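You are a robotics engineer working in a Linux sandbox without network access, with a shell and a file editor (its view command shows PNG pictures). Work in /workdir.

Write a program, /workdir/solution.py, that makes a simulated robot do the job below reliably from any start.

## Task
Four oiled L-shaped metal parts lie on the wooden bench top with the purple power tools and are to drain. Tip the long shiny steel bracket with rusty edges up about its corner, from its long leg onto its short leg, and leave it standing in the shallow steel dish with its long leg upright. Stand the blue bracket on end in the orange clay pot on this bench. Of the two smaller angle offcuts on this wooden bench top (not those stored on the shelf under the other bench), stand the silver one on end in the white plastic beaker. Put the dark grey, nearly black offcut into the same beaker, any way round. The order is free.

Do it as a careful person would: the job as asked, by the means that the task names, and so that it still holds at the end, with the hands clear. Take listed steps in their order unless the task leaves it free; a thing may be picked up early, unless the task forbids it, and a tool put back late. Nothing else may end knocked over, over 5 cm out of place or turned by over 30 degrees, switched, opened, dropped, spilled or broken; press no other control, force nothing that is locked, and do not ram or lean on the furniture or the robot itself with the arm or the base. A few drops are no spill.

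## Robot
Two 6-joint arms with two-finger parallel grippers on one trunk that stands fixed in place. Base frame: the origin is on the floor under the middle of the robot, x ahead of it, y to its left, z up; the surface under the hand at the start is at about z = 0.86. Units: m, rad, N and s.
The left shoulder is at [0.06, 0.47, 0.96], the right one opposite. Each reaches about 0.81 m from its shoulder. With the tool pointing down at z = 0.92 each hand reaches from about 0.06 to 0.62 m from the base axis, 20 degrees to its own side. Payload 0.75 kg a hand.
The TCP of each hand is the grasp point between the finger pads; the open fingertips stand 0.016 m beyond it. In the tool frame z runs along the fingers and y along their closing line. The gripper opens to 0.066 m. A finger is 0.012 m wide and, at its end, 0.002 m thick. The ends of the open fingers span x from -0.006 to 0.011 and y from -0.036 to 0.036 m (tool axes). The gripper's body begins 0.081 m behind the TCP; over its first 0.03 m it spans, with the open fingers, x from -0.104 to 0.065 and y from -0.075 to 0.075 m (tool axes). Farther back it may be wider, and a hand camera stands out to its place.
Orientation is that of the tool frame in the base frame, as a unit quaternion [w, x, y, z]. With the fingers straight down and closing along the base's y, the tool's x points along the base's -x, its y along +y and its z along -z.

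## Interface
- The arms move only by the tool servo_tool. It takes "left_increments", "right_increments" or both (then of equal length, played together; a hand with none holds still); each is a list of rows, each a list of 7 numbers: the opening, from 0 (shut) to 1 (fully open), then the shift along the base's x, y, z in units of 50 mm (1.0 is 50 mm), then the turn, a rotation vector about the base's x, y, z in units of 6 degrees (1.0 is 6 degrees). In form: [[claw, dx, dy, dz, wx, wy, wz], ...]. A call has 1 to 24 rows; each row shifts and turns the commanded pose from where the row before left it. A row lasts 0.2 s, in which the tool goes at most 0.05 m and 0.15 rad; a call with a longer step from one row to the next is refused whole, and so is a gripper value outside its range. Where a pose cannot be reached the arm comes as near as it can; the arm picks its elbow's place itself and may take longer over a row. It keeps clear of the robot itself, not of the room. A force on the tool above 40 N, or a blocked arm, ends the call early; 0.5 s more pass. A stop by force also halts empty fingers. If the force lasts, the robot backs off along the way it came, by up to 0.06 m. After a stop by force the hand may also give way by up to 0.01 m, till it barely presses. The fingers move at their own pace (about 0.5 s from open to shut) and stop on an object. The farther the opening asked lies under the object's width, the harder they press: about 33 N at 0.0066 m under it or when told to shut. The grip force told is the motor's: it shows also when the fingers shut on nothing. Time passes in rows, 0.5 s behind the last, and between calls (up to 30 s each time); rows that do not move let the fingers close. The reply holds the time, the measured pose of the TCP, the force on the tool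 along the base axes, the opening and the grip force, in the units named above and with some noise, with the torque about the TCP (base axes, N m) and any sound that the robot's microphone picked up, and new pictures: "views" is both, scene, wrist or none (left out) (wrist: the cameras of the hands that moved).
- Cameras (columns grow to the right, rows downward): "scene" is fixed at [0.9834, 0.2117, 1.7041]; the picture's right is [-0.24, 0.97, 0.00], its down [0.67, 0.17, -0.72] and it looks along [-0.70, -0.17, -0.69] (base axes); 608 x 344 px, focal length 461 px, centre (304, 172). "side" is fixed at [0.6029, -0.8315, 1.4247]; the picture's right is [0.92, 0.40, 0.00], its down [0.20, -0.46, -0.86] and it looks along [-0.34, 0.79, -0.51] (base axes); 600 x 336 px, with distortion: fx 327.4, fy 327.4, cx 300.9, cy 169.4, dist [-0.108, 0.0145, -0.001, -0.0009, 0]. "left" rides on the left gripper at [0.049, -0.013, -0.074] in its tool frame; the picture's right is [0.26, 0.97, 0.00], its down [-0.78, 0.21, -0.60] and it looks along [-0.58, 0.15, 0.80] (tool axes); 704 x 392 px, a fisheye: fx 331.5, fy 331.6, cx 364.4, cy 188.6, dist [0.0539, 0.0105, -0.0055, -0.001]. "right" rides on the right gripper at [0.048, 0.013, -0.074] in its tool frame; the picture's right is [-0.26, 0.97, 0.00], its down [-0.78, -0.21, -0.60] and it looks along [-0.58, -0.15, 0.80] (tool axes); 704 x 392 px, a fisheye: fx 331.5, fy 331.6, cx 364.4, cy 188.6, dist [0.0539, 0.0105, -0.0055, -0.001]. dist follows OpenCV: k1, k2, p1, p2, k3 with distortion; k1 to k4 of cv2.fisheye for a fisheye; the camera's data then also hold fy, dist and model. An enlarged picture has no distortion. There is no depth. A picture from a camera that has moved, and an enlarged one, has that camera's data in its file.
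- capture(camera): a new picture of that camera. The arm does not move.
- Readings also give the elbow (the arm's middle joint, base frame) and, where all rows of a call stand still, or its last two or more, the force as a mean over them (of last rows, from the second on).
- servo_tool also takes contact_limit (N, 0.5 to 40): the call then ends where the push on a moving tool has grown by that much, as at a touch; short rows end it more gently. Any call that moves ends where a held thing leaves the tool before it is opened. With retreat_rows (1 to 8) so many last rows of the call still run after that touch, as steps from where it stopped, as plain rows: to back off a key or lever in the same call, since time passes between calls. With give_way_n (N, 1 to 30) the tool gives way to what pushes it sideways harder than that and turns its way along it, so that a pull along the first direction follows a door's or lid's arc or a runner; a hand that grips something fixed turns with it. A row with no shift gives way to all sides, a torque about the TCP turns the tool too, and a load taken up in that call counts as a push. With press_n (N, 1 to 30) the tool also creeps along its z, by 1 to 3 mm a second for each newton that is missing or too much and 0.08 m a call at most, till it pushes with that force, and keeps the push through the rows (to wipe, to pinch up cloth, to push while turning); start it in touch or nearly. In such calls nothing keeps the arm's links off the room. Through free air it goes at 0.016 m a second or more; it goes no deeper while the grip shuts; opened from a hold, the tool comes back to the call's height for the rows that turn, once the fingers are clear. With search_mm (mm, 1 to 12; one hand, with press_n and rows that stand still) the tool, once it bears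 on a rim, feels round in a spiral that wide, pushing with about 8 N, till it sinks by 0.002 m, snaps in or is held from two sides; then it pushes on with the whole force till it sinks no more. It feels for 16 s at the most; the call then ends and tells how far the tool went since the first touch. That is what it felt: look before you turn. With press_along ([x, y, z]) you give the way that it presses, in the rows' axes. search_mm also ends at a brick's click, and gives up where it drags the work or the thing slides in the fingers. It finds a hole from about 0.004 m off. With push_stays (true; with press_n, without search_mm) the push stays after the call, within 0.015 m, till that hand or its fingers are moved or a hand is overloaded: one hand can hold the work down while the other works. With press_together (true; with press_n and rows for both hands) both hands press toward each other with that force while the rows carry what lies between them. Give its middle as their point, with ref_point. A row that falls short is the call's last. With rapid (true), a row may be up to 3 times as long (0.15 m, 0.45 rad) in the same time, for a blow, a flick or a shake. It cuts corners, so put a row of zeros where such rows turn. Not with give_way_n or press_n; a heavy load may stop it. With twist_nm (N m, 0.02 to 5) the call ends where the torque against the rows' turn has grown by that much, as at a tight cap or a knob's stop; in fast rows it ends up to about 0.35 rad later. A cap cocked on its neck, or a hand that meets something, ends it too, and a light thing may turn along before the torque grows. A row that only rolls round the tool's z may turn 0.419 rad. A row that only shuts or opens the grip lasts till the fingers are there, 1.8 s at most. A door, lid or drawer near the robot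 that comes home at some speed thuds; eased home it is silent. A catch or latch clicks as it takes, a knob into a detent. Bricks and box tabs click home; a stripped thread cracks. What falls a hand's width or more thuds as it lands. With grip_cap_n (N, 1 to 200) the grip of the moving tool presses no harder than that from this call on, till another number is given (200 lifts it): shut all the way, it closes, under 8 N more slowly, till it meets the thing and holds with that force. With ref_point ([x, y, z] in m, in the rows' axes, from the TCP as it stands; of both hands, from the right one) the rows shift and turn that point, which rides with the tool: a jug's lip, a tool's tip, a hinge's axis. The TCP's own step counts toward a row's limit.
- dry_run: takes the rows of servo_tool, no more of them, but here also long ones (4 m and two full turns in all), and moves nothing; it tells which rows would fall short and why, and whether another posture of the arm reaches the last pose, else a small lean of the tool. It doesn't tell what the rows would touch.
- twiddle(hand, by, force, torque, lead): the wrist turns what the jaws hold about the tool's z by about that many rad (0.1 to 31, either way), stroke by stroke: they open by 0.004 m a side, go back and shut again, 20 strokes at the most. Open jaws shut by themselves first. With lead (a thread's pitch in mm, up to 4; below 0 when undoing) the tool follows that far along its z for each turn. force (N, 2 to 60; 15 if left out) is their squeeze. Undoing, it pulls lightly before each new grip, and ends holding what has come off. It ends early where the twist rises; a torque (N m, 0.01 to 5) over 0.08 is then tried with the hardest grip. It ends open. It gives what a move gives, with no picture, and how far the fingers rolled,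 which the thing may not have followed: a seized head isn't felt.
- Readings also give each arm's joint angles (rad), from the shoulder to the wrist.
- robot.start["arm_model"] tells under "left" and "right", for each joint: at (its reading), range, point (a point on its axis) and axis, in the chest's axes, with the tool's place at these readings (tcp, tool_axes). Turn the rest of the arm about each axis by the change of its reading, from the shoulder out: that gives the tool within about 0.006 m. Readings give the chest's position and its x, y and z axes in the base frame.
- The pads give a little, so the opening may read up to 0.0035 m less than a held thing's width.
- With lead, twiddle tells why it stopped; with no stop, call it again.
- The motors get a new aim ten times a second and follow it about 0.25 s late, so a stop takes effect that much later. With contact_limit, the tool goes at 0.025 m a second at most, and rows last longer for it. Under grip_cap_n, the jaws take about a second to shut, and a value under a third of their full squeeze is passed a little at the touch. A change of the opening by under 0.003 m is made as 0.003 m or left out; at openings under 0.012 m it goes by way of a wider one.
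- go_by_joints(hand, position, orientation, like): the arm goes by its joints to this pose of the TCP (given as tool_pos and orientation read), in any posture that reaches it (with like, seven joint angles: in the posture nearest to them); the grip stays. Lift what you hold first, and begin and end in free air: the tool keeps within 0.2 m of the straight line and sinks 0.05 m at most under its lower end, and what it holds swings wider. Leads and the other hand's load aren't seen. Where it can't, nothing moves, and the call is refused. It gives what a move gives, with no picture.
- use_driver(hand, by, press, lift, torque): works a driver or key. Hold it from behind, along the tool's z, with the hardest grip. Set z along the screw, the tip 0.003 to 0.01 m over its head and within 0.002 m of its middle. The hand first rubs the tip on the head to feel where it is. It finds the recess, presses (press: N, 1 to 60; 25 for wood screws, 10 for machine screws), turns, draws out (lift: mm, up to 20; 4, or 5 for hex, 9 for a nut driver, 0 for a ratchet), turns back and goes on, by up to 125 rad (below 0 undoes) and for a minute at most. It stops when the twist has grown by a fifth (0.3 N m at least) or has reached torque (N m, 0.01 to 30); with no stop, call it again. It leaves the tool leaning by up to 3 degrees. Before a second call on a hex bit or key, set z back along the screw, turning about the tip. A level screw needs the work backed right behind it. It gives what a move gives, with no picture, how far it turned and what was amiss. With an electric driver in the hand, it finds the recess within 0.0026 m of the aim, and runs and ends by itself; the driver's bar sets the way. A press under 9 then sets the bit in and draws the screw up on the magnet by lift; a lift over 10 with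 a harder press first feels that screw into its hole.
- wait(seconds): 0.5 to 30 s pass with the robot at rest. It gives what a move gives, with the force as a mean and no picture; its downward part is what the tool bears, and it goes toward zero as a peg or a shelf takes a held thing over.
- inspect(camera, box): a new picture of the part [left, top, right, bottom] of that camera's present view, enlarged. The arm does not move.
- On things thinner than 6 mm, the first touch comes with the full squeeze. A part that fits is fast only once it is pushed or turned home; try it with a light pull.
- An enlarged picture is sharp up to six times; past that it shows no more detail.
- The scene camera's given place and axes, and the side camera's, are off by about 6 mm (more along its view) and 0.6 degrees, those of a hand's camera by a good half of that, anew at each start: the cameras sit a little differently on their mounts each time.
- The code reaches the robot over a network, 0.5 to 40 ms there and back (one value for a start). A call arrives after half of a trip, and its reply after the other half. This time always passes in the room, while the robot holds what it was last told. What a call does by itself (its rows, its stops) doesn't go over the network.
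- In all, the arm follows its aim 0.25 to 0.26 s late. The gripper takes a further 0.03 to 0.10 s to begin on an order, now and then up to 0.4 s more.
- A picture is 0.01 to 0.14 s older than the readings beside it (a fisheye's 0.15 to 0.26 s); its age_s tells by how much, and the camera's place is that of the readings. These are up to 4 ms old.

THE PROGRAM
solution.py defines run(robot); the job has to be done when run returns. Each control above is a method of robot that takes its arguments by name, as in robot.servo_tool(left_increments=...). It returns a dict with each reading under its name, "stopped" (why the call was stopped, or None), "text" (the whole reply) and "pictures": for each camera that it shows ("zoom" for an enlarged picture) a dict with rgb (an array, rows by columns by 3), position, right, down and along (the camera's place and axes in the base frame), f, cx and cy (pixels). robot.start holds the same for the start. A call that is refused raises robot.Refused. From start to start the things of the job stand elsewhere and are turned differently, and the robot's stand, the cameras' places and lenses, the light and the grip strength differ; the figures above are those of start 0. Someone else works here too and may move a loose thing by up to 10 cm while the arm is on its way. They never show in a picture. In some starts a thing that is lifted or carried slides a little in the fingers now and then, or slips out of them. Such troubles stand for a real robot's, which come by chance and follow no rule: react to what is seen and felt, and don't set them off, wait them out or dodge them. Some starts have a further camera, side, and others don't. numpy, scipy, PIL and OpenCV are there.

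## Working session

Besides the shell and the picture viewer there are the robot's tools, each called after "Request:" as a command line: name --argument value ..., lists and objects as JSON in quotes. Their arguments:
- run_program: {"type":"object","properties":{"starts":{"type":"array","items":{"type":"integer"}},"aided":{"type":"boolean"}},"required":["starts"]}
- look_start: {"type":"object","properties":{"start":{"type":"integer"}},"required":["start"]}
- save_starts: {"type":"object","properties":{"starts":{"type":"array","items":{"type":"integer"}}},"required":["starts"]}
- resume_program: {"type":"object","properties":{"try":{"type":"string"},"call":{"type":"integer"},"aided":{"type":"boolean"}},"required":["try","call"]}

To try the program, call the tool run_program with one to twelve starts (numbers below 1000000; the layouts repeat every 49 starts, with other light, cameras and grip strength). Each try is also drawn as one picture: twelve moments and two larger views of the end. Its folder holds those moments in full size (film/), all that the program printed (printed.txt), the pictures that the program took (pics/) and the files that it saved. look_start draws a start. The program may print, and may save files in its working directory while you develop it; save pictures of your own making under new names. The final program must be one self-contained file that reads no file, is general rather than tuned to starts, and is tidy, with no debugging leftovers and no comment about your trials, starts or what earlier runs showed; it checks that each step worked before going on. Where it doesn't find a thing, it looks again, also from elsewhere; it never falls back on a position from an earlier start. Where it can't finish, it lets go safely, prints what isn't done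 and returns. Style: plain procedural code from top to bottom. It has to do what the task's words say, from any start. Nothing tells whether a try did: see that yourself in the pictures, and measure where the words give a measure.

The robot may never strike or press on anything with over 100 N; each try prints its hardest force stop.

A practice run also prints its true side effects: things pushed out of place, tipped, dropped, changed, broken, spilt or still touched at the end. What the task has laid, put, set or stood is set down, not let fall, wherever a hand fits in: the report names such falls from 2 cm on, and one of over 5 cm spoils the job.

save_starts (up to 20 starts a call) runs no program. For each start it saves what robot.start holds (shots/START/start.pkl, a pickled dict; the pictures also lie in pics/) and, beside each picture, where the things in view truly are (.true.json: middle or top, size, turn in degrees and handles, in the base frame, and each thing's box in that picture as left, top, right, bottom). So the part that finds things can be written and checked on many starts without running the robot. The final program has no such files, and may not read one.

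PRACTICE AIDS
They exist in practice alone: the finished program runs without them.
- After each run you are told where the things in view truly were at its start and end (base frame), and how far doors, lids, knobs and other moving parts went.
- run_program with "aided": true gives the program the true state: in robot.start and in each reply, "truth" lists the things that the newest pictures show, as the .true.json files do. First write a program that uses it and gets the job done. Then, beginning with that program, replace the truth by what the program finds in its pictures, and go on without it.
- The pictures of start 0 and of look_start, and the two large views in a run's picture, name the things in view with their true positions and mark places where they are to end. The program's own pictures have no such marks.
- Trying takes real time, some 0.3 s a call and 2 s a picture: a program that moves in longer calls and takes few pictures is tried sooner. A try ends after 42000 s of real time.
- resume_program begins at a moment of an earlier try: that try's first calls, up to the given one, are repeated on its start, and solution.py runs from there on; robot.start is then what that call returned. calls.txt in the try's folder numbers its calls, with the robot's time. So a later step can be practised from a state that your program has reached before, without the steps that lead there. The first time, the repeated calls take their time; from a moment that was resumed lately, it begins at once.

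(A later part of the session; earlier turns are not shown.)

```bash
cd /workdir; cat dev/opt.json; ls; wc src/*
```

```text
{"mode": "resume", "wrap": ["travel", "settle", "touch_down", "next_plan", "pick", "tip_up", "stand_in_cup", "lay_down", "let_go", "get_clear", "survey", "seek", "check_cup", "set_down_here"], "from": ["013_start3", 4], "do": "take_up(w,best_pick(w,'right','steel',where(w,'steel'),{}))"}# Notes (dev)
dev
pics
runs
shots
solution.py
src
start0
  278  1809 12958 src/1_base.py
  129   713  5206 src/2_world.py
  505  3445 25928 src/3_sight.py
  389  2703 20495 src/4_plan.py
  426  2563 20070 src/5_move.py
  274  1329 11222 src/6_task.py
 2001 12562 95879 total
```

```bash
cd /workdir; cat src/1_base.py src/2_*.py
```

```text
"""Stand four L-shaped metal parts in a dish, a clay pot and a beaker.

The things are found by matching their shapes to the pictures. One Kalman filter holds their
poses together with the errors of the cameras and of the arms, so each look also calibrates
the arm that took it. Grips, placings and paths are chosen by reach and clearance, and each
step is checked by sight and by the finger readings before the next one begins.
"""
from contextlib import suppress
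from types import SimpleNamespace as Record

import cv2
import numpy as np
from numpy.linalg import inv, norm
from scipy.sparse.csgraph import dijkstra
from scipy.spatial.distance import cdist
from scipy.spatial.transform import Rotation

DEG = np.pi / 180
UP = np.array([0.0, 0.0, 1.0])
BENCH_Z = 0.86

# ---------------------------------------------------------------- the things

# Leg A, leg B, width, thickness. A part's frame lies in the middle of its outer corner,
# with x along leg A, z along leg B and y along the corner.
PARTS = {
    "steel": (0.160, 0.050, 0.040, 0.005),
    "blue": (0.110, 0.045, 0.040, 0.005),
    "silver": (0.030, 0.030, 0.160, 0.003),
    "dark": (0.030, 0.030, 0.160, 0.003),
}
BRACKETS = ("steel", "blue")
# Outer profile as (radius, height), wall thickness, and the height at which a part stands.
CUPS = {
    "dish": Record(profile=[(0.035, 0.0), (0.055, 0.031)], wall=0.002, seat=0.005),
    "pot": Record(profile=[(0.032, 0.0), (0.0455, 0.070), (0.0495, 0.071), (0.051, 0.0935)],
                  wall=0.006, seat=0.020),
    "beaker": Record(profile=[(0.050, 0.0), (0.0578, 0.1413)], wall=0.003, seat=0.005),
}
GOAL = {"steel": "dish", "blue": "pot", "silver": "beaker", "dark": "beaker"}
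COLOUR = {"steel": "steel", "blue": "blue", "silver": "grey", "dark": "dark",
          "dish": "grey", "pot": "clay", "beaker": "grey", "bench": "purple"}
TWO_COLOURS = {"steel": ("grey", "clay"), "bench": ("purple", "pale")}
TITLE = {"steel": "the steel bracket", "blue": "the blue bracket", "silver": "the silver offcut",
         "dark": "the dark offcut", "dish": "the steel dish", "pot": "the clay pot",
         "beaker": "the beaker", "bench": "the bench with the purple tools"}

# The bench's own outfit, which is located in the pictures by its purple tools. Each block is
# (middle, half size, turn in degrees, rounding), from the point under the drill's chuck.
BARRELS = [((0.100, -0.036, 0.176), (0.068, 0.024, 0.024), -20, 0.004),   # drill
           ((0.059, -0.209, 0.176), (0.044, 0.024, 0.024), -10, 0.004)]   # heat gun
BATTEN = ((0.000, 0.156, 0.020), (0.035, 0.130, 0.020), 0, 0.0)
OUTFIT = [BATTEN] + BARRELS + [
    ((0.000, 0.156, 0.050), (0.000, 0.120, 0.010), 0, 0.005),      # the batten's screws
    ((0.014, -0.005, 0.176), (0.018, 0.000, 0.000), -20, 0.020),   # chuck
    ((-0.040, 0.015, 0.176), (0.022, 0.000, 0.000), -20, 0.003),   # bit
    ((-0.049, -0.190, 0.176), (0.015, 0.005, 0.005), -10, 0.006),  # nozzle
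    ((-0.008, -0.197, 0.176), (0.011, 0.011, 0.011), -10, 0.014),
    ((0.124, -0.221, 0.176), (0.008, 0.020, 0.020), -10, 0.013),   # back of the heat gun
    ((0.122, -0.044, 0.108), (0.012, 0.000, 0.040), -20, 0.018),   # handles
    ((0.065, -0.210, 0.108), (0.016, 0.000, 0.040), -10, 0.018),
    ((0.120, -0.043, 0.034), (0.044, 0.029, 0.030), -20, 0.004),   # feet
    ((0.065, -0.209, 0.034), (0.044, 0.029, 0.030), -10, 0.004),
    ((0.095, -0.561, 0.170), (0.080, 0.005, 0.012), 5, 0.026),     # glue gun
    ((0.120, -0.560, 0.075), (0.045, 0.030, 0.075), 5, 0.004),
    ((0.000, 0.566, 0.018), (0.036, 0.056, 0.018), 0, 0.0),        # sponge
    ((-0.008, 0.756, 0.013), (0.043, 0.085, 0.013), 0, 0.0),       # trimmer guard
    ((0.240, 0.450, 0.030), (0.150, 0.330, 0.030), 0, 0.0),        # battery packs
]
FREE_TOP = ((-0.315, -0.58), (0.06, 0.66))   # the corners of the bare part of the top

# ---------------------------------------------------------------- the robot

HANDS = ("left", "right")
SHOULDER = {"left": np.array([0.06, 0.47, 0.96]), "right": np.array([0.06, -0.47, 0.96])}
SIGN = {"left": np.array([-1.0, 1, 1, -1, 1, -1]), "right": np.ones(6)}
UPPER_ARM, FOREARM, WRIST, ELBOW_SKEW = 0.30585, 0.300, 0.1998, 0.19595
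JOINT_LOW = np.array([-2.00, -1.70, 0.55, -2.90, 0.22, -2.93])
JOINT_HIGH = np.array([2.00, 1.15, 2.90, 2.90, 2.10, 2.93])
STRETCHED = 0.9   # below this elbow angle, the joints' friction reads as a large force
FULL_OPENING = 0.066
HAND_CAMERA = np.array([0.049, 0.0, -0.074])
FINGERTIP = np.array([0.003, 0.0, 0.0165])
# Cross-sections of a finger: z, x from and to, y from and to (beyond half the opening).
FINGER = np.array([(0.0165, -0.0025, 0.0085, 0.0000, 0.0012),
                   (-0.0420, -0.0235, 0.0295, 0.0045, 0.0250),
                   (-0.0750, -0.0200, 0.0240, 0.0060, 0.0260)])
GRIPPER = [
    ((-0.008, 0.0, -0.0865), (0.030, 0.076, 0.0125), 0, 0.0),     # rail
    ((0.044, 0.0, -0.080), (0.024, 0.028, 0.012), 0, 0.0),        # camera
    ((-0.071, 0.0, -0.118), (0.041, 0.023, 0.021), 0, 0.0),       # bracket opposite
    ((0.000, 0.0, -0.157), (0.032, 0.032, 0.058), 0, 0.0),        # motor and wrist
]
STAND = [
    ((-0.02, 0.0, 0.80), (0.18, 0.58, 0.035), 0, 0.0),
    ((-0.17, 0.0, 1.25), (0.0, 0.0, 0.45), 0, 0.035),
    ((0.06, 0.47, 0.88), (0.0, 0.0, 0.03), 0, 0.075),
    ((0.06, -0.47, 0.88), (0.0, 0.0, 0.03), 0, 0.075),
]


# ---------------------------------------------------------------- geometry

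def pose(rotation=np.eye(3), position=(0.0, 0.0, 0.0)):
    """4x4 poses from rotations and positions; like most of what follows, it takes stacks."""
    rotation, position = np.asarray(rotation), np.asarray(position, float)
    out = np.zeros(np.broadcast_shapes(rotation.shape[:-2], position.shape[:-1]) + (4, 4))
    out[..., :3, :3], out[..., :3, 3], out[..., 3, 3] = rotation, position, 1
    return out


def turn(axis, angle):
    angle = np.asarray(angle, float)
    j, k = (axis + 1) % 3, (axis + 2) % 3
    out = np.zeros(angle.shape + (3, 3))
    out[..., axis, axis] = 1
    out[..., j, j] = out[..., k, k] = np.cos(angle)
    out[..., k, j], out[..., j, k] = np.sin(angle), -np.sin(angle)
    return out


def rotation_of(vector):
    vector = np.asarray(vector, float)
    return Rotation.from_rotvec(vector.reshape(-1, 3)).as_matrix().reshape(vector.shape + (3,))


def vector_of(rotation):
    flat = rotation[..., :3, :3].reshape(-1, 3, 3)
    return Rotation.from_matrix(flat).as_rotvec().reshape(rotation.shape[:-2] + (3,))


def twist(six, about=np.zeros(3)):
    """The motion of a shift (first three numbers) and a turn about a point (last three)."""
    rotation = rotation_of(six[..., 3:])
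    return pose(rotation, six[..., :3] + about - rotation @ about)


def apply(frame, points):
    points = np.asarray(points, float)
    if points.ndim == 1:
        return frame[..., :3, :3] @ points + frame[..., :3, 3]
    return points @ np.swapaxes(frame[..., :3, :3], -1, -2) + frame[..., None, :3, 3]


def raised(frame, height):
    return pose(position=np.multiply.outer(height, UP)) @ frame


def unit(vectors):
    return vectors / (norm(vectors, axis=-1, keepdims=True) + 1e-12)


def ramp(value, zero, one):
    return np.clip((value - zero) / (one - zero), 0, 1)


def grid(*axes):
    return np.stack(np.meshgrid(*axes, indexing="ij"), -1).reshape(-1, len(axes))


def without(table, key):
    return {other: value for other, value in table.items() if other != key}


def tool_pose(point, heading, lean, anchor=FINGERTIP):
    """The tool with its anchor at a point, its camera facing the heading, leaning back."""
    rotation = turn(2, heading) @ turn(1, np.pi - np.asarray(lean))
    return pose(rotation, point - (rotation @ np.asarray(anchor)[..., None])[..., 0])


def forward(hand, joints):
    """The tool's pose and the elbow's place for joint angles."""
    q = joints * SIGN[hand]
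    waist = turn(2, q[..., 0])
    elbow = SHOULDER[hand] + UPPER_ARM * (waist @ turn(1, q[..., 1] + ELBOW_SKEW))[..., 2]
    forearm = waist @ turn(1, q[..., 1] + q[..., 2])
    tool = forearm @ turn(2, q[..., 3]) @ turn(1, q[..., 4]) @ turn(2, q[..., 5])
    return pose(tool, elbow + FOREARM * forearm[..., 2] + WRIST * tool[..., 2]), elbow


def inverse(hand, tool):
    """Joint angles with the elbow up; out of reach, the elbow comes out straight."""
    wrist = tool[..., :3, 3] - WRIST * tool[..., :3, 2] - SHOULDER[hand]
    waist = np.arctan2(wrist[..., 1], wrist[..., 0])
    cosine = ((wrist ** 2).sum(-1) - UPPER_ARM ** 2 - FOREARM ** 2) / (2 * UPPER_ARM * FOREARM)
    bend = np.arccos(np.clip(cosine, -1, 1))
    lift = (np.arctan2(norm(wrist[..., :2], axis=-1), wrist[..., 2])
            - np.arctan2(FOREARM * np.sin(bend), UPPER_ARM + FOREARM * np.cos(bend)))
    m = np.swapaxes(turn(2, waist) @ turn(1, lift + bend), -1, -2) @ tool[..., :3, :3]
    return SIGN[hand] * np.stack([
        waist, lift - ELBOW_SKEW, bend + ELBOW_SKEW, np.arctan2(m[..., 1, 2], m[..., 0, 2]),
        np.arccos(np.clip(m[..., 2, 2], -1, 1)), np.arctan2(m[..., 2, 1], -m[..., 2, 0])], -1)


# ---------------------------------------------------------------- solids

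def blocks(table, frame=np.eye(4)):
    """Rounded boxes as (pose, half size, rounding)."""
    return [(frame @ pose(turn(2, yaw * DEG), middle), np.array(half), rounding)
            for middle, half, yaw, rounding in table]


def part_blocks(name, frame=np.eye(4)):
    a, b, width, t = PARTS[name]
    return blocks([((a / 2, 0, t / 2), (a / 2, width / 2, t / 2), 0, 0.0),
                   ((t / 2, 0, b / 2), (t / 2, width / 2, b / 2), 0, 0.0)], frame)


def block_points(solids, step):
    """Points that fill the cores of rounded boxes."""
    return np.vstack([apply(frame, grid(*[np.linspace(-h, h, int(np.ceil(2 * h / step)) + 1)
                                          for h in half])) for frame, half, _ in solids])


def middle_of(name):
    return np.array([PARTS[name][0] / 2, 0, PARTS[name][1] / 2]) if name in PARTS else np.zeros(3)


def finger_section(z):
    return np.stack([np.interp(-z, -FINGER[:, 0], FINGER[:, k]) for k in range(1, 5)], -1)


def arm_blocks(hand, tool, elbow, opening):
    solids = blocks(GRIPPER, tool)
    for z in np.arange(0.0115, -0.075, -0.01):
        x0, x1, y0, y1 = finger_section(z - 0.002)
        solids += blocks([(((x0 + x1) / 2, side * (opening + y0 + y1) / 2, z),
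                           ((x1 - x0) / 2, (y1 - y0) / 2, 0.005), 0, 0.0) for side in (-1, 1)], tool)
    for start, end in ((SHOULDER[hand], elbow), (elbow, apply(tool, (0, 0, -WRIST)))):
        along = unit(end - start)
        across = unit(np.cross(along, (0.01, 1, 0)))
        frame = pose(np.array([along, across, np.cross(along, across)]).T, (start + end) / 2)
        solids.append((frame, np.array([norm(end - start) / 2, 0, 0]), 0.04))
    return solids


def block_distance(solids, points):
    best = np.full(points.shape[:-1], 1.0)
    for frame, half, rounding in solids:
        d = np.abs((points - frame[:3, 3]) @ frame[:3, :3]) - half
        out = np.maximum(d, 0)
        inside = np.minimum(np.maximum(np.maximum(d[..., 0], d[..., 1]), d[..., 2]), 0)
        best = np.minimum(best, np.sqrt(np.einsum("...i,...i", out, out)) + inside - rounding)
    return best


def wall_distance(name, frame, points):
    cup, local = CUPS[name], (points - frame[:3, 3]) @ frame[:3, :3]
    foot, rim = np.array(cup.profile[0]), np.array(cup.profile[-1])
    offset = np.stack([np.hypot(local[..., 0], local[..., 1]) + cup.wall / 2, local[..., 2]], -1) - foot
    share = np.clip(offset @ (rim - foot) / ((rim - foot) ** 2).sum(), 0, 1)
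    return norm(offset - share[..., None] * (rim - foot), axis=-1) - cup.wall / 2


def behind_blocks(solids, eye, points, margin):
    """Which points are hidden from the eye by the boxes, grown by a margin."""
    back = inv(np.array([frame for frame, _, _ in solids]))[:, :3]
    half = np.array([half + rounding + margin for _, half, rounding in solids])[..., None]
    start = back[..., :3] @ points.T + back[..., 3:]
    ray = back[..., :3] @ (eye - points).T + 1e-12
    middle, reach = -start / ray, half / np.abs(ray)
    enter, leave = (middle - reach).max(1), (middle + reach).min(1)
    return ((enter < leave) & (leave > 0) & (enter < 0.9)).any(0)


def behind_wall(name, eye, points):
    """Which points are hidden by a cup's wall; all is given in the cup's frame."""
    (r0, _), (r1, height) = CUPS[name].profile[0], CUPS[name].profile[-1]
    ray, slope = eye - points, (r1 - r0) / height
    radius = r0 - 0.001 + slope * points[:, 2]
    a = (ray[:, :2] ** 2).sum(1) - (slope * ray[:, 2]) ** 2
    b = (points[:, :2] * ray[:, :2]).sum(1) - radius * slope * ray[:, 2]
    square = b * b - a * ((points[:, :2] ** 2).sum(1) - radius ** 2)
    t = (np.outer([-1, 1], np.sqrt(np.maximum(square, 0))) - b) / a
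    z = points[:, 2] + t * ray[:, 2]
    return ((square > 0) & (t * norm(ray, axis=1) > 0.004) & (t < 1) & (z > 0) & (z < height)).any(0)


# ---------------------------------------------------------------- what is known

# Each unknown is six numbers: joint errors, or a shift and a turn, with these spreads.
ARM_SPREAD = {
    " joints": [0.6 * DEG] * 3 + [2.5 * DEG] * 3,
    " base": [0.005] * 3 + [0.1 * DEG] * 3,
    " drift": [0.002] * 3 + [0.35 * DEG] * 3,
    "": [0.005] * 3 + [0.35 * DEG] * 3,   # the camera on its mount
}
SPREAD = {**{camera: [0.007] * 3 + [0.6 * DEG] * 3 for camera in ("scene", "side")},
          **{hand + kind: spread for hand in HANDS for kind, spread in ARM_SPREAD.items()},
          **{name: [0.0] * 6 for name in COLOUR}}
SLOT = {name: slice(6 * k, 6 * k + 6) for k, name in enumerate(SPREAD)}
LYING = [0.012, 0.012, 0.0003, 0.2 * DEG, 0.2 * DEG, 8 * DEG]
SQUARE = [0.015, 0.015, 0.0003, 0.05 * DEG, 0.05 * DEG, 1 * DEG]
NUDGED = [0.002, 0.002, 0.0, 0.0, 0.0, DEG]
LOOSE = [0.006, 0.006, 0.004, 5 * DEG, 5 * DEG, 5 * DEG]
STOOD = [0.004, 0.004, 0.002, 4 * DEG, 4 * DEG, 4 * DEG]
GRIPPED = [0.003, 0.0005, 0.003, DEG, 4 * DEG, DEG]
SLIPPED = [0.007, 0.001, 0.007, 1.5 * DEG, 6 * DEG, 1.5 * DEG]


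def new_world(robot):
    spread = np.concatenate(list(SPREAD.values()))
    w = Record(robot=robot, reply=robot.start, x=np.zeros(len(spread)), cov=np.diag(spread ** 2),
               things={}, lost={}, unchecked=[], arms={}, fixed={}, moving=HANDS[0],
               random=np.random.default_rng(0))
    for hand in HANDS:
        w.arms[hand] = Record(aim=read_joints(w, hand), slack=np.zeros(6), push=np.zeros(6),
                              opening=FULL_OPENING, holding=0.0, sighted=False, goal=None,
                              failed=[])
    for camera in ("scene", "side"):
        if camera in robot.start["pictures"]:
            w.fixed[camera] = robot.start["pictures"][camera]
    return w


def read_joints(w, hand):
    return inverse(hand, read_tool(w, hand))


def read_tool(w, hand):
    rotation = Rotation.from_quat(np.roll(w.reply[hand + "_orientation"], -1)).as_matrix()
    return pose(rotation, w.reply[hand + "_tool_pos"])


def tool_at(w, hand, joints=None, x=None):
    """Where the tool truly is at these joint readings (by default, the present ones)."""
    joints = read_joints(w, hand) if joints is None else joints
    x = w.x if x is None else x
    return (twist(x[..., SLOT[hand + " base"]], SHOULDER[hand])
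            @ forward(hand, joints + x[..., SLOT[hand + " joints"]])[0]
            @ twist(x[..., SLOT[hand + " drift"]]))


def joints_for(w, hand, tool):
    """The joint readings at which the tool truly has this pose."""
    base, drift = twist(w.x[SLOT[hand + " base"]], SHOULDER[hand]), twist(w.x[SLOT[hand + " drift"]])
    return inverse(hand, inv(base) @ tool @ inv(drift)) - w.x[SLOT[hand + " joints"]]


def set_thing(w, name, frame, spread, hand=None):
    """Note a thing's pose in the room, or in the tool's frame of the hand that holds it."""
    about = FINGERTIP if hand else apply(frame, middle_of(name))
    w.things[name] = Record(frame=frame, about=about, hand=hand)
    w.x[SLOT[name]] = w.cov[SLOT[name]] = w.cov[:, SLOT[name]] = 0
    loosen(w, name, spread)


def loosen(w, name, spread):
    w.cov[SLOT[name], SLOT[name]] += np.diag(np.square(spread))


def where(w, name, x=None):
    x = w.x if x is None else x
    if name in HANDS:
        return tool_at(w, name, x=x)
    thing = w.things[name]
    frame = twist(x[..., SLOT[name]], thing.about) @ thing.frame
    return tool_at(w, thing.hand, x=x) @ frame if thing.hand else frame


def load_of(w, hand):
    return next((name for name, thing in w.things.items() if thing.hand == hand), None)


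def grip_on(w, name):
    """The tool's pose in the frame of the part that it holds."""
    return inv(where(w, name)) @ where(w, w.things[name].hand)


def fade_drift(w, hand, travel):
    """The part of an arm's error that depends on its posture is forgotten as it moves."""
    slot, keep = SLOT[hand + " drift"], np.exp(-travel / 0.5)
    w.x[slot] *= keep
    w.cov[slot] *= keep
    w.cov[:, slot] *= keep
    loosen(w, hand + " drift", np.array(SPREAD[hand + " drift"]) * np.sqrt(1 - keep ** 2))


def arm_solids(w, hand):
    return arm_blocks(hand, where(w, hand), forward(hand, read_joints(w, hand))[1],
                      w.reply[hand + "_width"])


def long_axis(name, frame):
    return frame[..., :3, 0 if name in BRACKETS else 1]


def height_of(name, frame):
    """How far a part's lowest point is above the top."""
    return apply(frame, block_points(part_blocks(name), 1))[:, 2].min() - BENCH_Z


def in_cup(w, name):
    """Whether a part stands free with its lower end down in its cup."""
    if name not in w.things or GOAL[name] not in w.things or w.things[name].hand:
        return False
    frame, cup = inv(where(w, GOAL[name])) @ where(w, name), CUPS[GOAL[name]]
    points = apply(frame, PART_POINTS[name])
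    low = points[points[:, 2] < points[:, 2].min() + 0.012].mean(0)
    return (abs(long_axis(name, frame)[2]) > np.cos((10 if name == "steel" else 35) * DEG)
            and norm(low[:2]) < cup.profile[0][0] and low[2] < cup.seat + 0.025)


def contents(w, cup):
    return [name for name in PARTS if GOAL[name] == cup and in_cup(w, name)]
```

```bash
cd /workdir; cat src/4_plan.py
```

```text
# ---------------------------------------------------------------- clearance and reach

def tool_spheres():
    """The gripper as spheres (x, y, z, radius), and points on one finger."""
    spheres = []
    for frame, half, _ in blocks(GRIPPER):
        radius = half.min()
        points = block_points([(frame, half - radius, 0)], 1.3 * radius)
        spheres.append(np.column_stack([points, np.full(len(points), 1.2 * radius + 0.002)]))
    finger = []
    for z in (0.0165, 0.011, 0.005, -0.002, -0.010, -0.019, -0.030, -0.042, -0.056, -0.070):
        x0, x1, y0, y1 = finger_section(z)
        finger.append(grid([x0, x1] if z > 0 else [x0, (x0 + x1) / 2, x1], [y0, y1], [z]))
    return np.vstack(spheres), np.vstack(finger)


BODY, FINGER_POINTS = tool_spheres()
PART_POINTS = {name: block_points(part_blocks(name), 0.011) for name in PARTS}
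PART_POINTS = {name: points[np.unique(np.round(points / 0.006), axis=0, return_index=True)[1]]
               for name, points in PART_POINTS.items()}


def obstacles(w, hand, but=()):
    """The boxes and the cups that a hand has to keep clear of."""
    solids = blocks(OUTFIT, where(w, "bench")) + blocks(STAND)
    for other in HANDS:
        if hand and other != hand:
            solids += [(frame, half, rounding + 0.02) for frame, half, rounding in arm_solids(w, other)]
    names = [name for name in w.things if name not in but and not w.things[name].hand]
    solids += [solid for name in names if name in PARTS for solid in part_blocks(name, where(w, name))]
    return Record(solids=solids, cups=[(name, where(w, name)) for name in names if name in CUPS])


def distance(room, points, radii=0.0):
    """For each set of points, how near it comes to an obstacle (up to 4 cm)."""
    low, high = points.min(-2) - np.max(radii) - 0.04, points.max(-2) + np.max(radii) + 0.04
    best = np.full(len(points), 0.04)
    for solid in room.solids:
        reach = np.abs(solid[0][:3, :3]) @ solid[1] + solid[2]
        near = ((low < solid[0][:3, 3] + reach) & (high > solid[0][:3, 3] - reach)).all(-1)
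        if near.any():
            best[near] = np.minimum(best[near], (block_distance([solid], points[near]) - radii).min(-1))
    for name, frame in room.cups:
        near = ((low < frame[:3, 3] + (0.06, 0.06, 0.14)) & (high > frame[:3, 3] - 0.06)).all(-1)
        if near.any():
            best[near] = np.minimum(best[near], (wall_distance(name, frame, points[near]) - radii).min(-1))
    return best


def hand_clearance(room, hand, tools, opening):
    finger = FINGER_POINTS + (0, opening / 2, 0)
    fingers, body = apply(tools, np.vstack([finger, finger * (1, -1, 1)])), apply(tools, BODY[:, :3])
    wrist, elbow = apply(tools, (0, 0, -WRIST)), forward(hand, inverse(hand, tools))[1]
    forearm = wrist[:, None] + (elbow - wrist)[:, None] * np.linspace(0, 0.7, 6)[:, None]
    return np.min([distance(room, fingers), distance(room, body, BODY[:, 3]), distance(room, forearm, 0.042),
                   (body[..., 2] - BODY[:, 3]).min(-1) - BENCH_Z + 0.003,
                   np.where(fingers[..., 2].min(-1) < BENCH_Z - 0.006, -1, 1)], 0)


def tightness(clearance):
    """The cost of a narrow gap."""
    return np.where(clearance < 0.002, np.inf, 8 * ramp(clearance, 0.016, 0) ** 3)


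def strain(joints):
    """The cost of being near a joint's limit, a straight wrist or a stretched arm."""
    margin = np.minimum(joints - JOINT_LOW, JOINT_HIGH - joints)
    cost = 1.5 * (ramp(margin, 0.25, 0) ** 2).sum(-1) + 3 * ramp(joints[..., 2], STRETCHED, 0.6)
    return np.where(margin.min(-1) < 0, np.inf, cost)


def sequence_costs(w, room, hand, sequences, opening):
    """The cost of each row of tool poses that the arm is to pass through in turn."""
    joints = joints_for(w, hand, sequences)
    costs = strain(joints).max(-1)
    costs[np.abs(np.diff(joints, axis=1)).max((1, 2), initial=0) > 1.2] = np.inf
    for failed in w.arms[hand].failed:
        costs += 1.5 * (np.abs(joints - failed).max(-1) < 0.15).any(-1)
    clearance = np.full(len(costs), 0.04)
    for k in range(sequences.shape[1]):
        live = np.isfinite(costs) & (clearance >= 0.002)
        if live.any():
            clearance[live] = np.minimum(clearance[live], hand_clearance(room, hand, sequences[live, k], opening))
    return costs + tightness(clearance)


def in_hand_view(points):
    """Whether a hand's camera sees points that are given in the tool's frame."""
    ray = points - HAND_CAMERA
    angle = np.arctan2(-ray[..., 0], ray[..., 2])
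    return (angle > 9 * DEG) & (angle < 65 * DEG)


# ---------------------------------------------------------------- grips and placings

def foot_frame(name, gripped):
    """A frame in the middle of the end that a part will stand on, with z toward the grip."""
    _, b, width, _ = PARTS[name]
    if name in BRACKETS:
        return pose(turn(1, np.pi / 2), (0, 0, b / 2))
    end = np.sign(gripped[1])
    return pose(turn(0, -end * np.pi / 2), (0.013, -end * width / 2, 0.013))


def hover_height(cup):
    return CUPS[cup].profile[-1][1] - CUPS[cup].seat + (0.016 if cup == "dish" else 0.025)


def release_opening(width):
    return min(width + (0.026 if width > 0.01 else 0.013), FULL_OPENING)


def withdrawn(tools):
    """Where the opened hand goes from a part that it has stood up."""
    return raised(tools @ pose(position=(0, 0, -0.03)), 0.025)


def stand_costs(w, hand, name, stood, grips, width):
    """The cost of standing a part in each of these poses in its cup's frame, with each grip."""
    cup, foot = GOAL[name], foot_frame(name, grips[0, :3, 3])
    parts, lift = where(w, cup) @ stood, hover_height(cup)
    room = obstacles(w, None, [name] + [cup] * (name in BRACKETS))
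    fit = np.min([distance(room, apply(raised(parts, h), PART_POINTS[name])) for h in (0, lift / 2, lift)], 0)
    costs = tightness(fit + (0.004 if cup == "beaker" else 0))[:, None]
    costs = costs + 1.5 * ~in_hand_view(apply(inv(grips), foot[:3, 3]))
    good = np.isfinite(costs)
    if good.any():
        tools = (parts[:, None] @ grips)[good]
        sequences = np.stack([raised(tools, lift), raised(tools, lift / 2), tools, withdrawn(tools)], 1)
        costs[good] += sequence_costs(w, obstacles(w, None, [name]), hand, sequences, release_opening(width))
        costs[good] += 0.08 * np.abs(joints_for(w, hand, tools) - w.arms[hand].aim).sum(-1)
    return costs


def placings(w, hand, name, grips, width):
    """For each grip on one end of a part, the cost of the best way to stand the part in its
    cup, and the part's pose there in the cup's frame."""
    cup = GOAL[name]
    offsets = 0.021 * turn(2, np.arange(8) * np.pi / 4)[..., 0] if cup == "beaker" else np.zeros((1, 3))
    feet = pose(turn(2, np.arange(0, 360, 10) * DEG)[:, None], offsets + CUPS[cup].seat * UP)
    stood = feet.reshape(-1, 4, 4) @ inv(foot_frame(name, grips[0, :3, 3]))
    costs = stand_costs(w, hand, name, stood, grips, width)
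    return costs.min(0), stood[costs.argmin(0)]


def pinches(name, frame, for_standing):
    """Grips on the faces of a leg that points up, as the tool's poses in the part's frame,
    and their costs. To stand a part on end, it is taken at one end with the hand leaning."""
    tools, costs = [np.zeros((0, 4, 4))], [np.zeros(0)]
    for leg, normal in enumerate((2, 0)):
        for sign in (-1, 1) if abs(frame[2, normal]) < 0.25 else ():
            corners = apply(frame, block_points(part_blocks(name)[leg:leg + 1], 1))
            inward = sign * unit(np.cross(UP, frame[:3, normal]))
            length, deepest = np.ptp(corners @ inward), min(np.ptp(corners[:, 2]) - 0.009, 0.026)
            if for_standing:
                lean, inset, short = grid(np.arange(15, 51, 5) * DEG, [0.015, 0.009], [0.0]).T
                along = inset - length / 2 + 0.012 * np.sin(lean)
                costs.append(0.7 * (inset < 0.01) + 1.5 * ramp(lean, 40 * DEG, 10 * DEG))
            else:
                lean, share, short = grid(np.arange(-50, 51, 5) * DEG, [-0.25, 0, 0.25], [0, 0.005, 0.01]).T
                along = share * length + 0.008 * np.sin(lean)
                costs.append(2 * np.abs(share) + lean ** 2 + 100 * short)
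            points = corners.mean(0) + np.outer(along, inward)
            points[:, 2] = corners[:, 2].max() - deepest + short + 0.0055 * np.abs(np.sin(lean))
            tools.append(tool_pose(points, np.arctan2(inward[1], inward[0]), lean))
    return inv(frame) @ np.concatenate(tools), np.concatenate(costs)


def above(tools):
    """The pose from which a hand comes straight down onto a grip."""
    return raised(tools, np.maximum(BENCH_Z + 0.066 - apply(tools, FINGERTIP)[..., 2], 0.04))


def approach_costs(w, hand, name, frame, tools, width):
    """For each pose that grips a part that lies so, its cost and the opening to come down with."""
    room = obstacles(w, None, [name])
    room.solids += part_blocks(name, frame)
    sequences = np.stack([tools, raised(tools, 0.02), above(tools)], 1)
    openings = width + np.array([0.022, 0.013] if width > 0.01 else [0.027, 0.017])
    costs = np.array([sequence_costs(w, room, hand, sequences, opening) for opening in openings])
    return costs.min(0), openings[costs.argmin(0)]


def tipping_holds(name, frame):
    """Where the fingers can close across a part near one end, so that it swivels between them:
    the point and the closing direction in the part's frame, the width there, and a cost."""
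    a, _, width, t = PARTS[name]
    if name in BRACKETS:
        axis, across = ((0, 1, 0), width) if abs(frame[2, 1]) < 0.3 else ((0, 0, 1), t)
        return [((a - inset, 0, t / 2), axis, across, cost) for inset, cost in ((0.024, 0.0), (0.016, 0.3))]
    if frame[2, 0] < -0.5 and frame[2, 2] < -0.5:
        return [((a / 2, end * (width / 2 - 0.014), a / 2), unit(np.array([1, 0, -1])), a * np.sqrt(2), 0.0)
                for end in (-1, 1)]
    return []


def tipping_arc(name, frame, point, axis, slide, shares):
    """A part's poses as it is tipped upright about its far end, which may slide a little;
    the angles by which it has turned then, and the direction in which it tips."""
    along, axis = frame[:3, :3] @ foot_frame(name, point)[:3, 2], unit(frame[:3, :3] @ axis * (1, 1, 0))
    axis = axis if axis @ np.cross(along, UP) > -0.1 else -axis
    ahead, corners = np.cross(axis, UP), apply(frame, block_points(part_blocks(name), 1))
    low = corners[corners[:, 2] < corners[:, 2].min() + 0.0015]
    total = np.arctan2(-along @ ahead, along[2])
    angles = np.asarray(shares) * total
    slid = slide * (np.sin(total - angles) - np.sin(total))
    six = np.hstack([np.outer(slid, ahead), np.outer(angles, axis)])
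    return twist(six, low[(low @ ahead).argmax()]) @ frame, angles, ahead


def swivel_point(lean, on_top):
    """The point between the fingers about which a part swivels; for one that lies flat on
    the top, it is at the corner of the fingertips that touches the top."""
    return FINGERTIP + np.multiply.outer(on_top * np.tanh(lean / (8 * DEG)), (0.004, 0, 0)) \
        - (0, 0, 0.0025 if on_top else 0.007)


def tipping_tools(points, angles, ahead, facing, first, last, anchor=None):
    """The poses of the hand that tips a part, for stacks of first and last leans. The part
    swivels first, while its weight helps most; then the hand turns along with it."""
    first, last = np.asarray(first)[..., None], np.asarray(last)[..., None]
    leans = last + facing * np.minimum(np.maximum(angles[-1] - angles, 0), facing * (first - last))
    if anchor is None:
        anchor = swivel_point(first, points[0, 2] < BENCH_Z + 0.012)
    return tool_pose(points, np.arctan2(facing * ahead[1], facing * ahead[0]), leans, anchor)


def best_tipping(w, hand, name, frame, placing_costs):
    """The best way to tip a part upright and to carry it so into its cup, or None."""
    leans, room, best = np.arange(-60, 61, 10) * DEG, obstacles(w, None, [name]), None
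    for slide in (0.0, 0.04, 0.08):
        for point, axis, width, extra in tipping_holds(name, frame):
            parts, angles, ahead = tipping_arc(name, frame, point, axis, slide, np.linspace(0, 1, 7))
            gaps = distance(room, apply(np.concatenate([parts[2:], raised(parts[-1:], 0.02)]), PART_POINTS[name]))
            overhang = not on_bench(w, apply(parts[-1], foot_frame(name, point)[:3, 3]), 0.005)
            base = extra + tightness(gaps.min() + 0.004)
            base += 150 * slide + 6 * overhang if name == "steel" else 8 * slide + 1.5 * overhang
            points = apply(parts, point)
            for facing in (1, -1):
                if base >= (best.cost if best else np.inf):
                    break
                ends = tipping_tools(points, angles, ahead, facing, leans, leans)
                finish = placing_costs(inv(parts[-1]) @ ends[:, -1], width)
                start, openings = approach_costs(w, hand, name, frame, ends[:, 0], width)
                swivel = angles[-1] - facing * (leans[:, None] - leans)
                costs = base + start[:, None] + finish + (0.5 + 30 * slide) * swivel
                costs += 2 * ramp(swivel, 50 * DEG, 90 * DEG) ** 2
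                i, j = np.nonzero((costs < (best.cost if best else np.inf)) & (swivel > -5 * DEG)
                                  & (swivel < angles[-1] + DEG) & (np.abs(leans) < 51 * DEG)[:, None])
                if not len(i):
                    continue
                tools = tipping_tools(points, angles, ahead, facing, leans[i], leans[j])
                sequences = np.concatenate([tools, raised(tools[:, -1:], 0.02)], 1)
                costs = costs[i, j] + sequence_costs(w, room, hand, sequences, width)
                k = costs.argmin()
                if costs[k] < (best.cost if best else np.inf):
                    best = Record(cost=costs[k], hand=hand, name=name, kind="tip", width=width,
                                  grip=inv(frame) @ tools[k, 0], opening=openings[i[k]], point=point, axis=axis,
                                  slide=slide, facing=facing, first=leans[i[k]], last=leans[j[k]])
    return best


def best_pick(w, hand, name, frame, known):
    """The best way for a hand to take a part that lies so and stand it in its cup, or None.
    The costs of placing are remembered in known."""
    def placing_costs(grips, width):
        key = (hand, name, *np.round(grips[0, :3, :3].ravel(), 1), *np.round(grips[0, :3, 3], 2))
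        if key not in known:
            known[key] = placings(w, hand, name, grips, width)[0]
        return known[key]

    if max(norm(place[:2, 3] - SHOULDER[hand][:2]) for place in (frame, where(w, GOAL[name]))) > 0.82:
        return None
    if tipping_holds(name, frame):
        return best_tipping(w, hand, name, frame, placing_costs)
    (grips, extra), width, best = pinches(name, frame, True), PARTS[name][3], None
    if not len(grips):
        return None
    costs, openings = approach_costs(w, hand, name, frame, frame @ grips, width)
    for k in np.argsort(costs + extra):
        if costs[k] + extra[k] + 0.8 >= (best.cost if best else np.inf):
            break
        cost = costs[k] + extra[k] + placing_costs(grips[k:k + 1], width)[0]
        if cost < (best.cost if best else np.inf):
            best = Record(cost=cost, hand=hand, name=name, kind="stand", width=width,
                          grip=grips[k], opening=openings[k])
    return best


def cheapest(plans):
    return min((plan for plan in plans if plan), key=lambda plan: plan.cost, default=None)


def free_spots(w, name, frame):
    """Poses like this one all over the bare top, with room around them, the nearest first."""
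    (x0, y0), (x1, y1) = FREE_TOP
    x, y, yaw = grid(np.arange(x0 + 0.03, x1, 0.03), np.arange(y0 + 0.18, y1 - 0.05, 0.035), np.arange(-180, 180, 20) * DEG).T
    middle = apply(frame, middle_of(name)) * (1, 1, 0)
    places = apply(where(w, "bench"), np.column_stack([x, y, 0 * x])) * (1, 1, 0)
    spots = pose(turn(2, yaw), places) @ pose(position=-middle) @ frame
    effort = 3 * norm(places - middle, axis=1) + 0.3 * np.abs(yaw)
    good = on_bench(w, apply(spots, block_points(part_blocks(name), 1)), 0.012).all(1) & (effort < 2)
    good[good] = distance(obstacles(w, None, [name]), apply(spots[good], PART_POINTS[name][::2])) > 0.022
    order = np.argsort(effort[good])
    return spots[good][order], effort[good][order]


def edge_grips(name, frame):
    """Grips across a bracket's long leg near its centre of mass, and their costs."""
    a, b, _, t = PARTS[name]
    offset, facing, lean = grid([-0.015, 0, 0.015, 0.03], [0, np.pi], np.arange(-45, 46, 9) * DEG).T
    points = apply(frame, np.outer(a * a / (2 * (a + b - t)) + offset, (1, 0, 0)) + (0, 0, t / 2))
    tools = tool_pose(points, np.arctan2(frame[1, 0], frame[0, 0]) + facing, lean,
                      swivel_point(lean, points[:, 2].max() < BENCH_Z + 0.012))
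    return inv(frame) @ tools, 0.5 + 40 * np.abs(offset) + 2 * lean ** 2


def lifting_ways(w, name):
    """The best few ways for each hand to lift a part as it lies, as plans without a place."""
    frame, ways = where(w, name), []
    kinds = [(*pinches(name, frame, False), PARTS[name][3], 4 * (name == "steel"))]
    if name in BRACKETS and abs(frame[2, 1]) < 0.3 and abs(frame[2, 0]) < 0.5:
        kinds.append((*edge_grips(name, frame), PARTS[name][2], 0))
    for grips, extra, width, more in kinds:
        for hand in HANDS if len(grips) else ():
            costs, openings = approach_costs(w, hand, name, frame, frame @ grips, width)
            costs += extra + more
            for _ in range(4):
                k = costs.argmin()
                if np.isfinite(costs[k]):
                    ways.append(Record(cost=costs[k], hand=hand, name=name, kind="shift",
                                       width=width, grip=grips[k], opening=openings[k]))
                costs[np.abs(grips - grips[k]).max((1, 2)) < 0.2] = np.inf
    return ways


def laying_strain(w, hand, tools):
    return strain(joints_for(w, hand, np.stack([tools, above(tools)]))).max(0)


def best_shift(w, name, known):
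    """The best way to lay a part where a hand can take it better, or None."""
    ways, (spots, effort) = lifting_ways(w, name), free_spots(w, name, where(w, name))
    if not ways or not len(spots):
        return None
    lay = np.array([way.cost + laying_strain(w, way.hand, spots @ way.grip) for way in ways])
    order = np.argsort(effort + lay.min(0) + 1.5 * w.random.random(len(spots)))
    best = None
    for count, k in enumerate(order[:200]):
        if not np.isfinite(lay[:, k].min()) or (best and count > (25 if best.then < 3 else 70)):
            break
        then = cheapest(best_pick(w, hand, name, spots[k], known) for hand in HANDS)
        for j in np.argsort(lay[:, k])[:5] if then else ():
            way, cost = ways[j], ways[j].cost + then.cost + effort[k]
            if np.isfinite(lay[j, k]) and (not best or cost < best.cost):
                cost += approach_costs(w, way.hand, name, spots[k], spots[k:k + 1] @ way.grip, way.width)[0][0]
                if cost < (best.cost if best else np.inf):
                    best = Record(**{**vars(way), "cost": cost}, spot=spots[k], then=then.cost)
    return best


def spot_aside(w, hand, name, width):
    """The nearest place where the held part can be put down on the top, or None."""
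    grip, here = grip_on(w, name), apply(where(w, name), middle_of(name))
    best, spot = np.inf, None
    for rank, rotation in enumerate(resting_poses(name)):
        rest = pose(position=(*here[:2], BENCH_Z)) @ template(name, rotation)[0]
        spots, effort = free_spots(w, name, rest)
        if not len(spots):
            continue
        effort = effort + laying_strain(w, hand, spots @ grip) + 2 * (rank not in (0, 4))
        for k in np.argsort(effort)[:40]:
            if effort[k] < best:
                cost = effort[k] + approach_costs(w, hand, name, spots[k], spots[k:k + 1] @ grip, width)[0][0]
                if cost < best:
                    best, spot = cost, spots[k]
    return spot


def next_plan(w, names):
    """What to do next: stand a part that is easy to take, or else lay one better."""
    known = {}
    best = cheapest(best_pick(w, hand, name, where(w, name), known) for name in names for hand in HANDS)
    if best and best.cost < 5:
        return best
    shift = cheapest(best_shift(w, name, known) for name in names)
    return shift if shift and (not best or shift.cost + 1.5 < best.cost) else best
```

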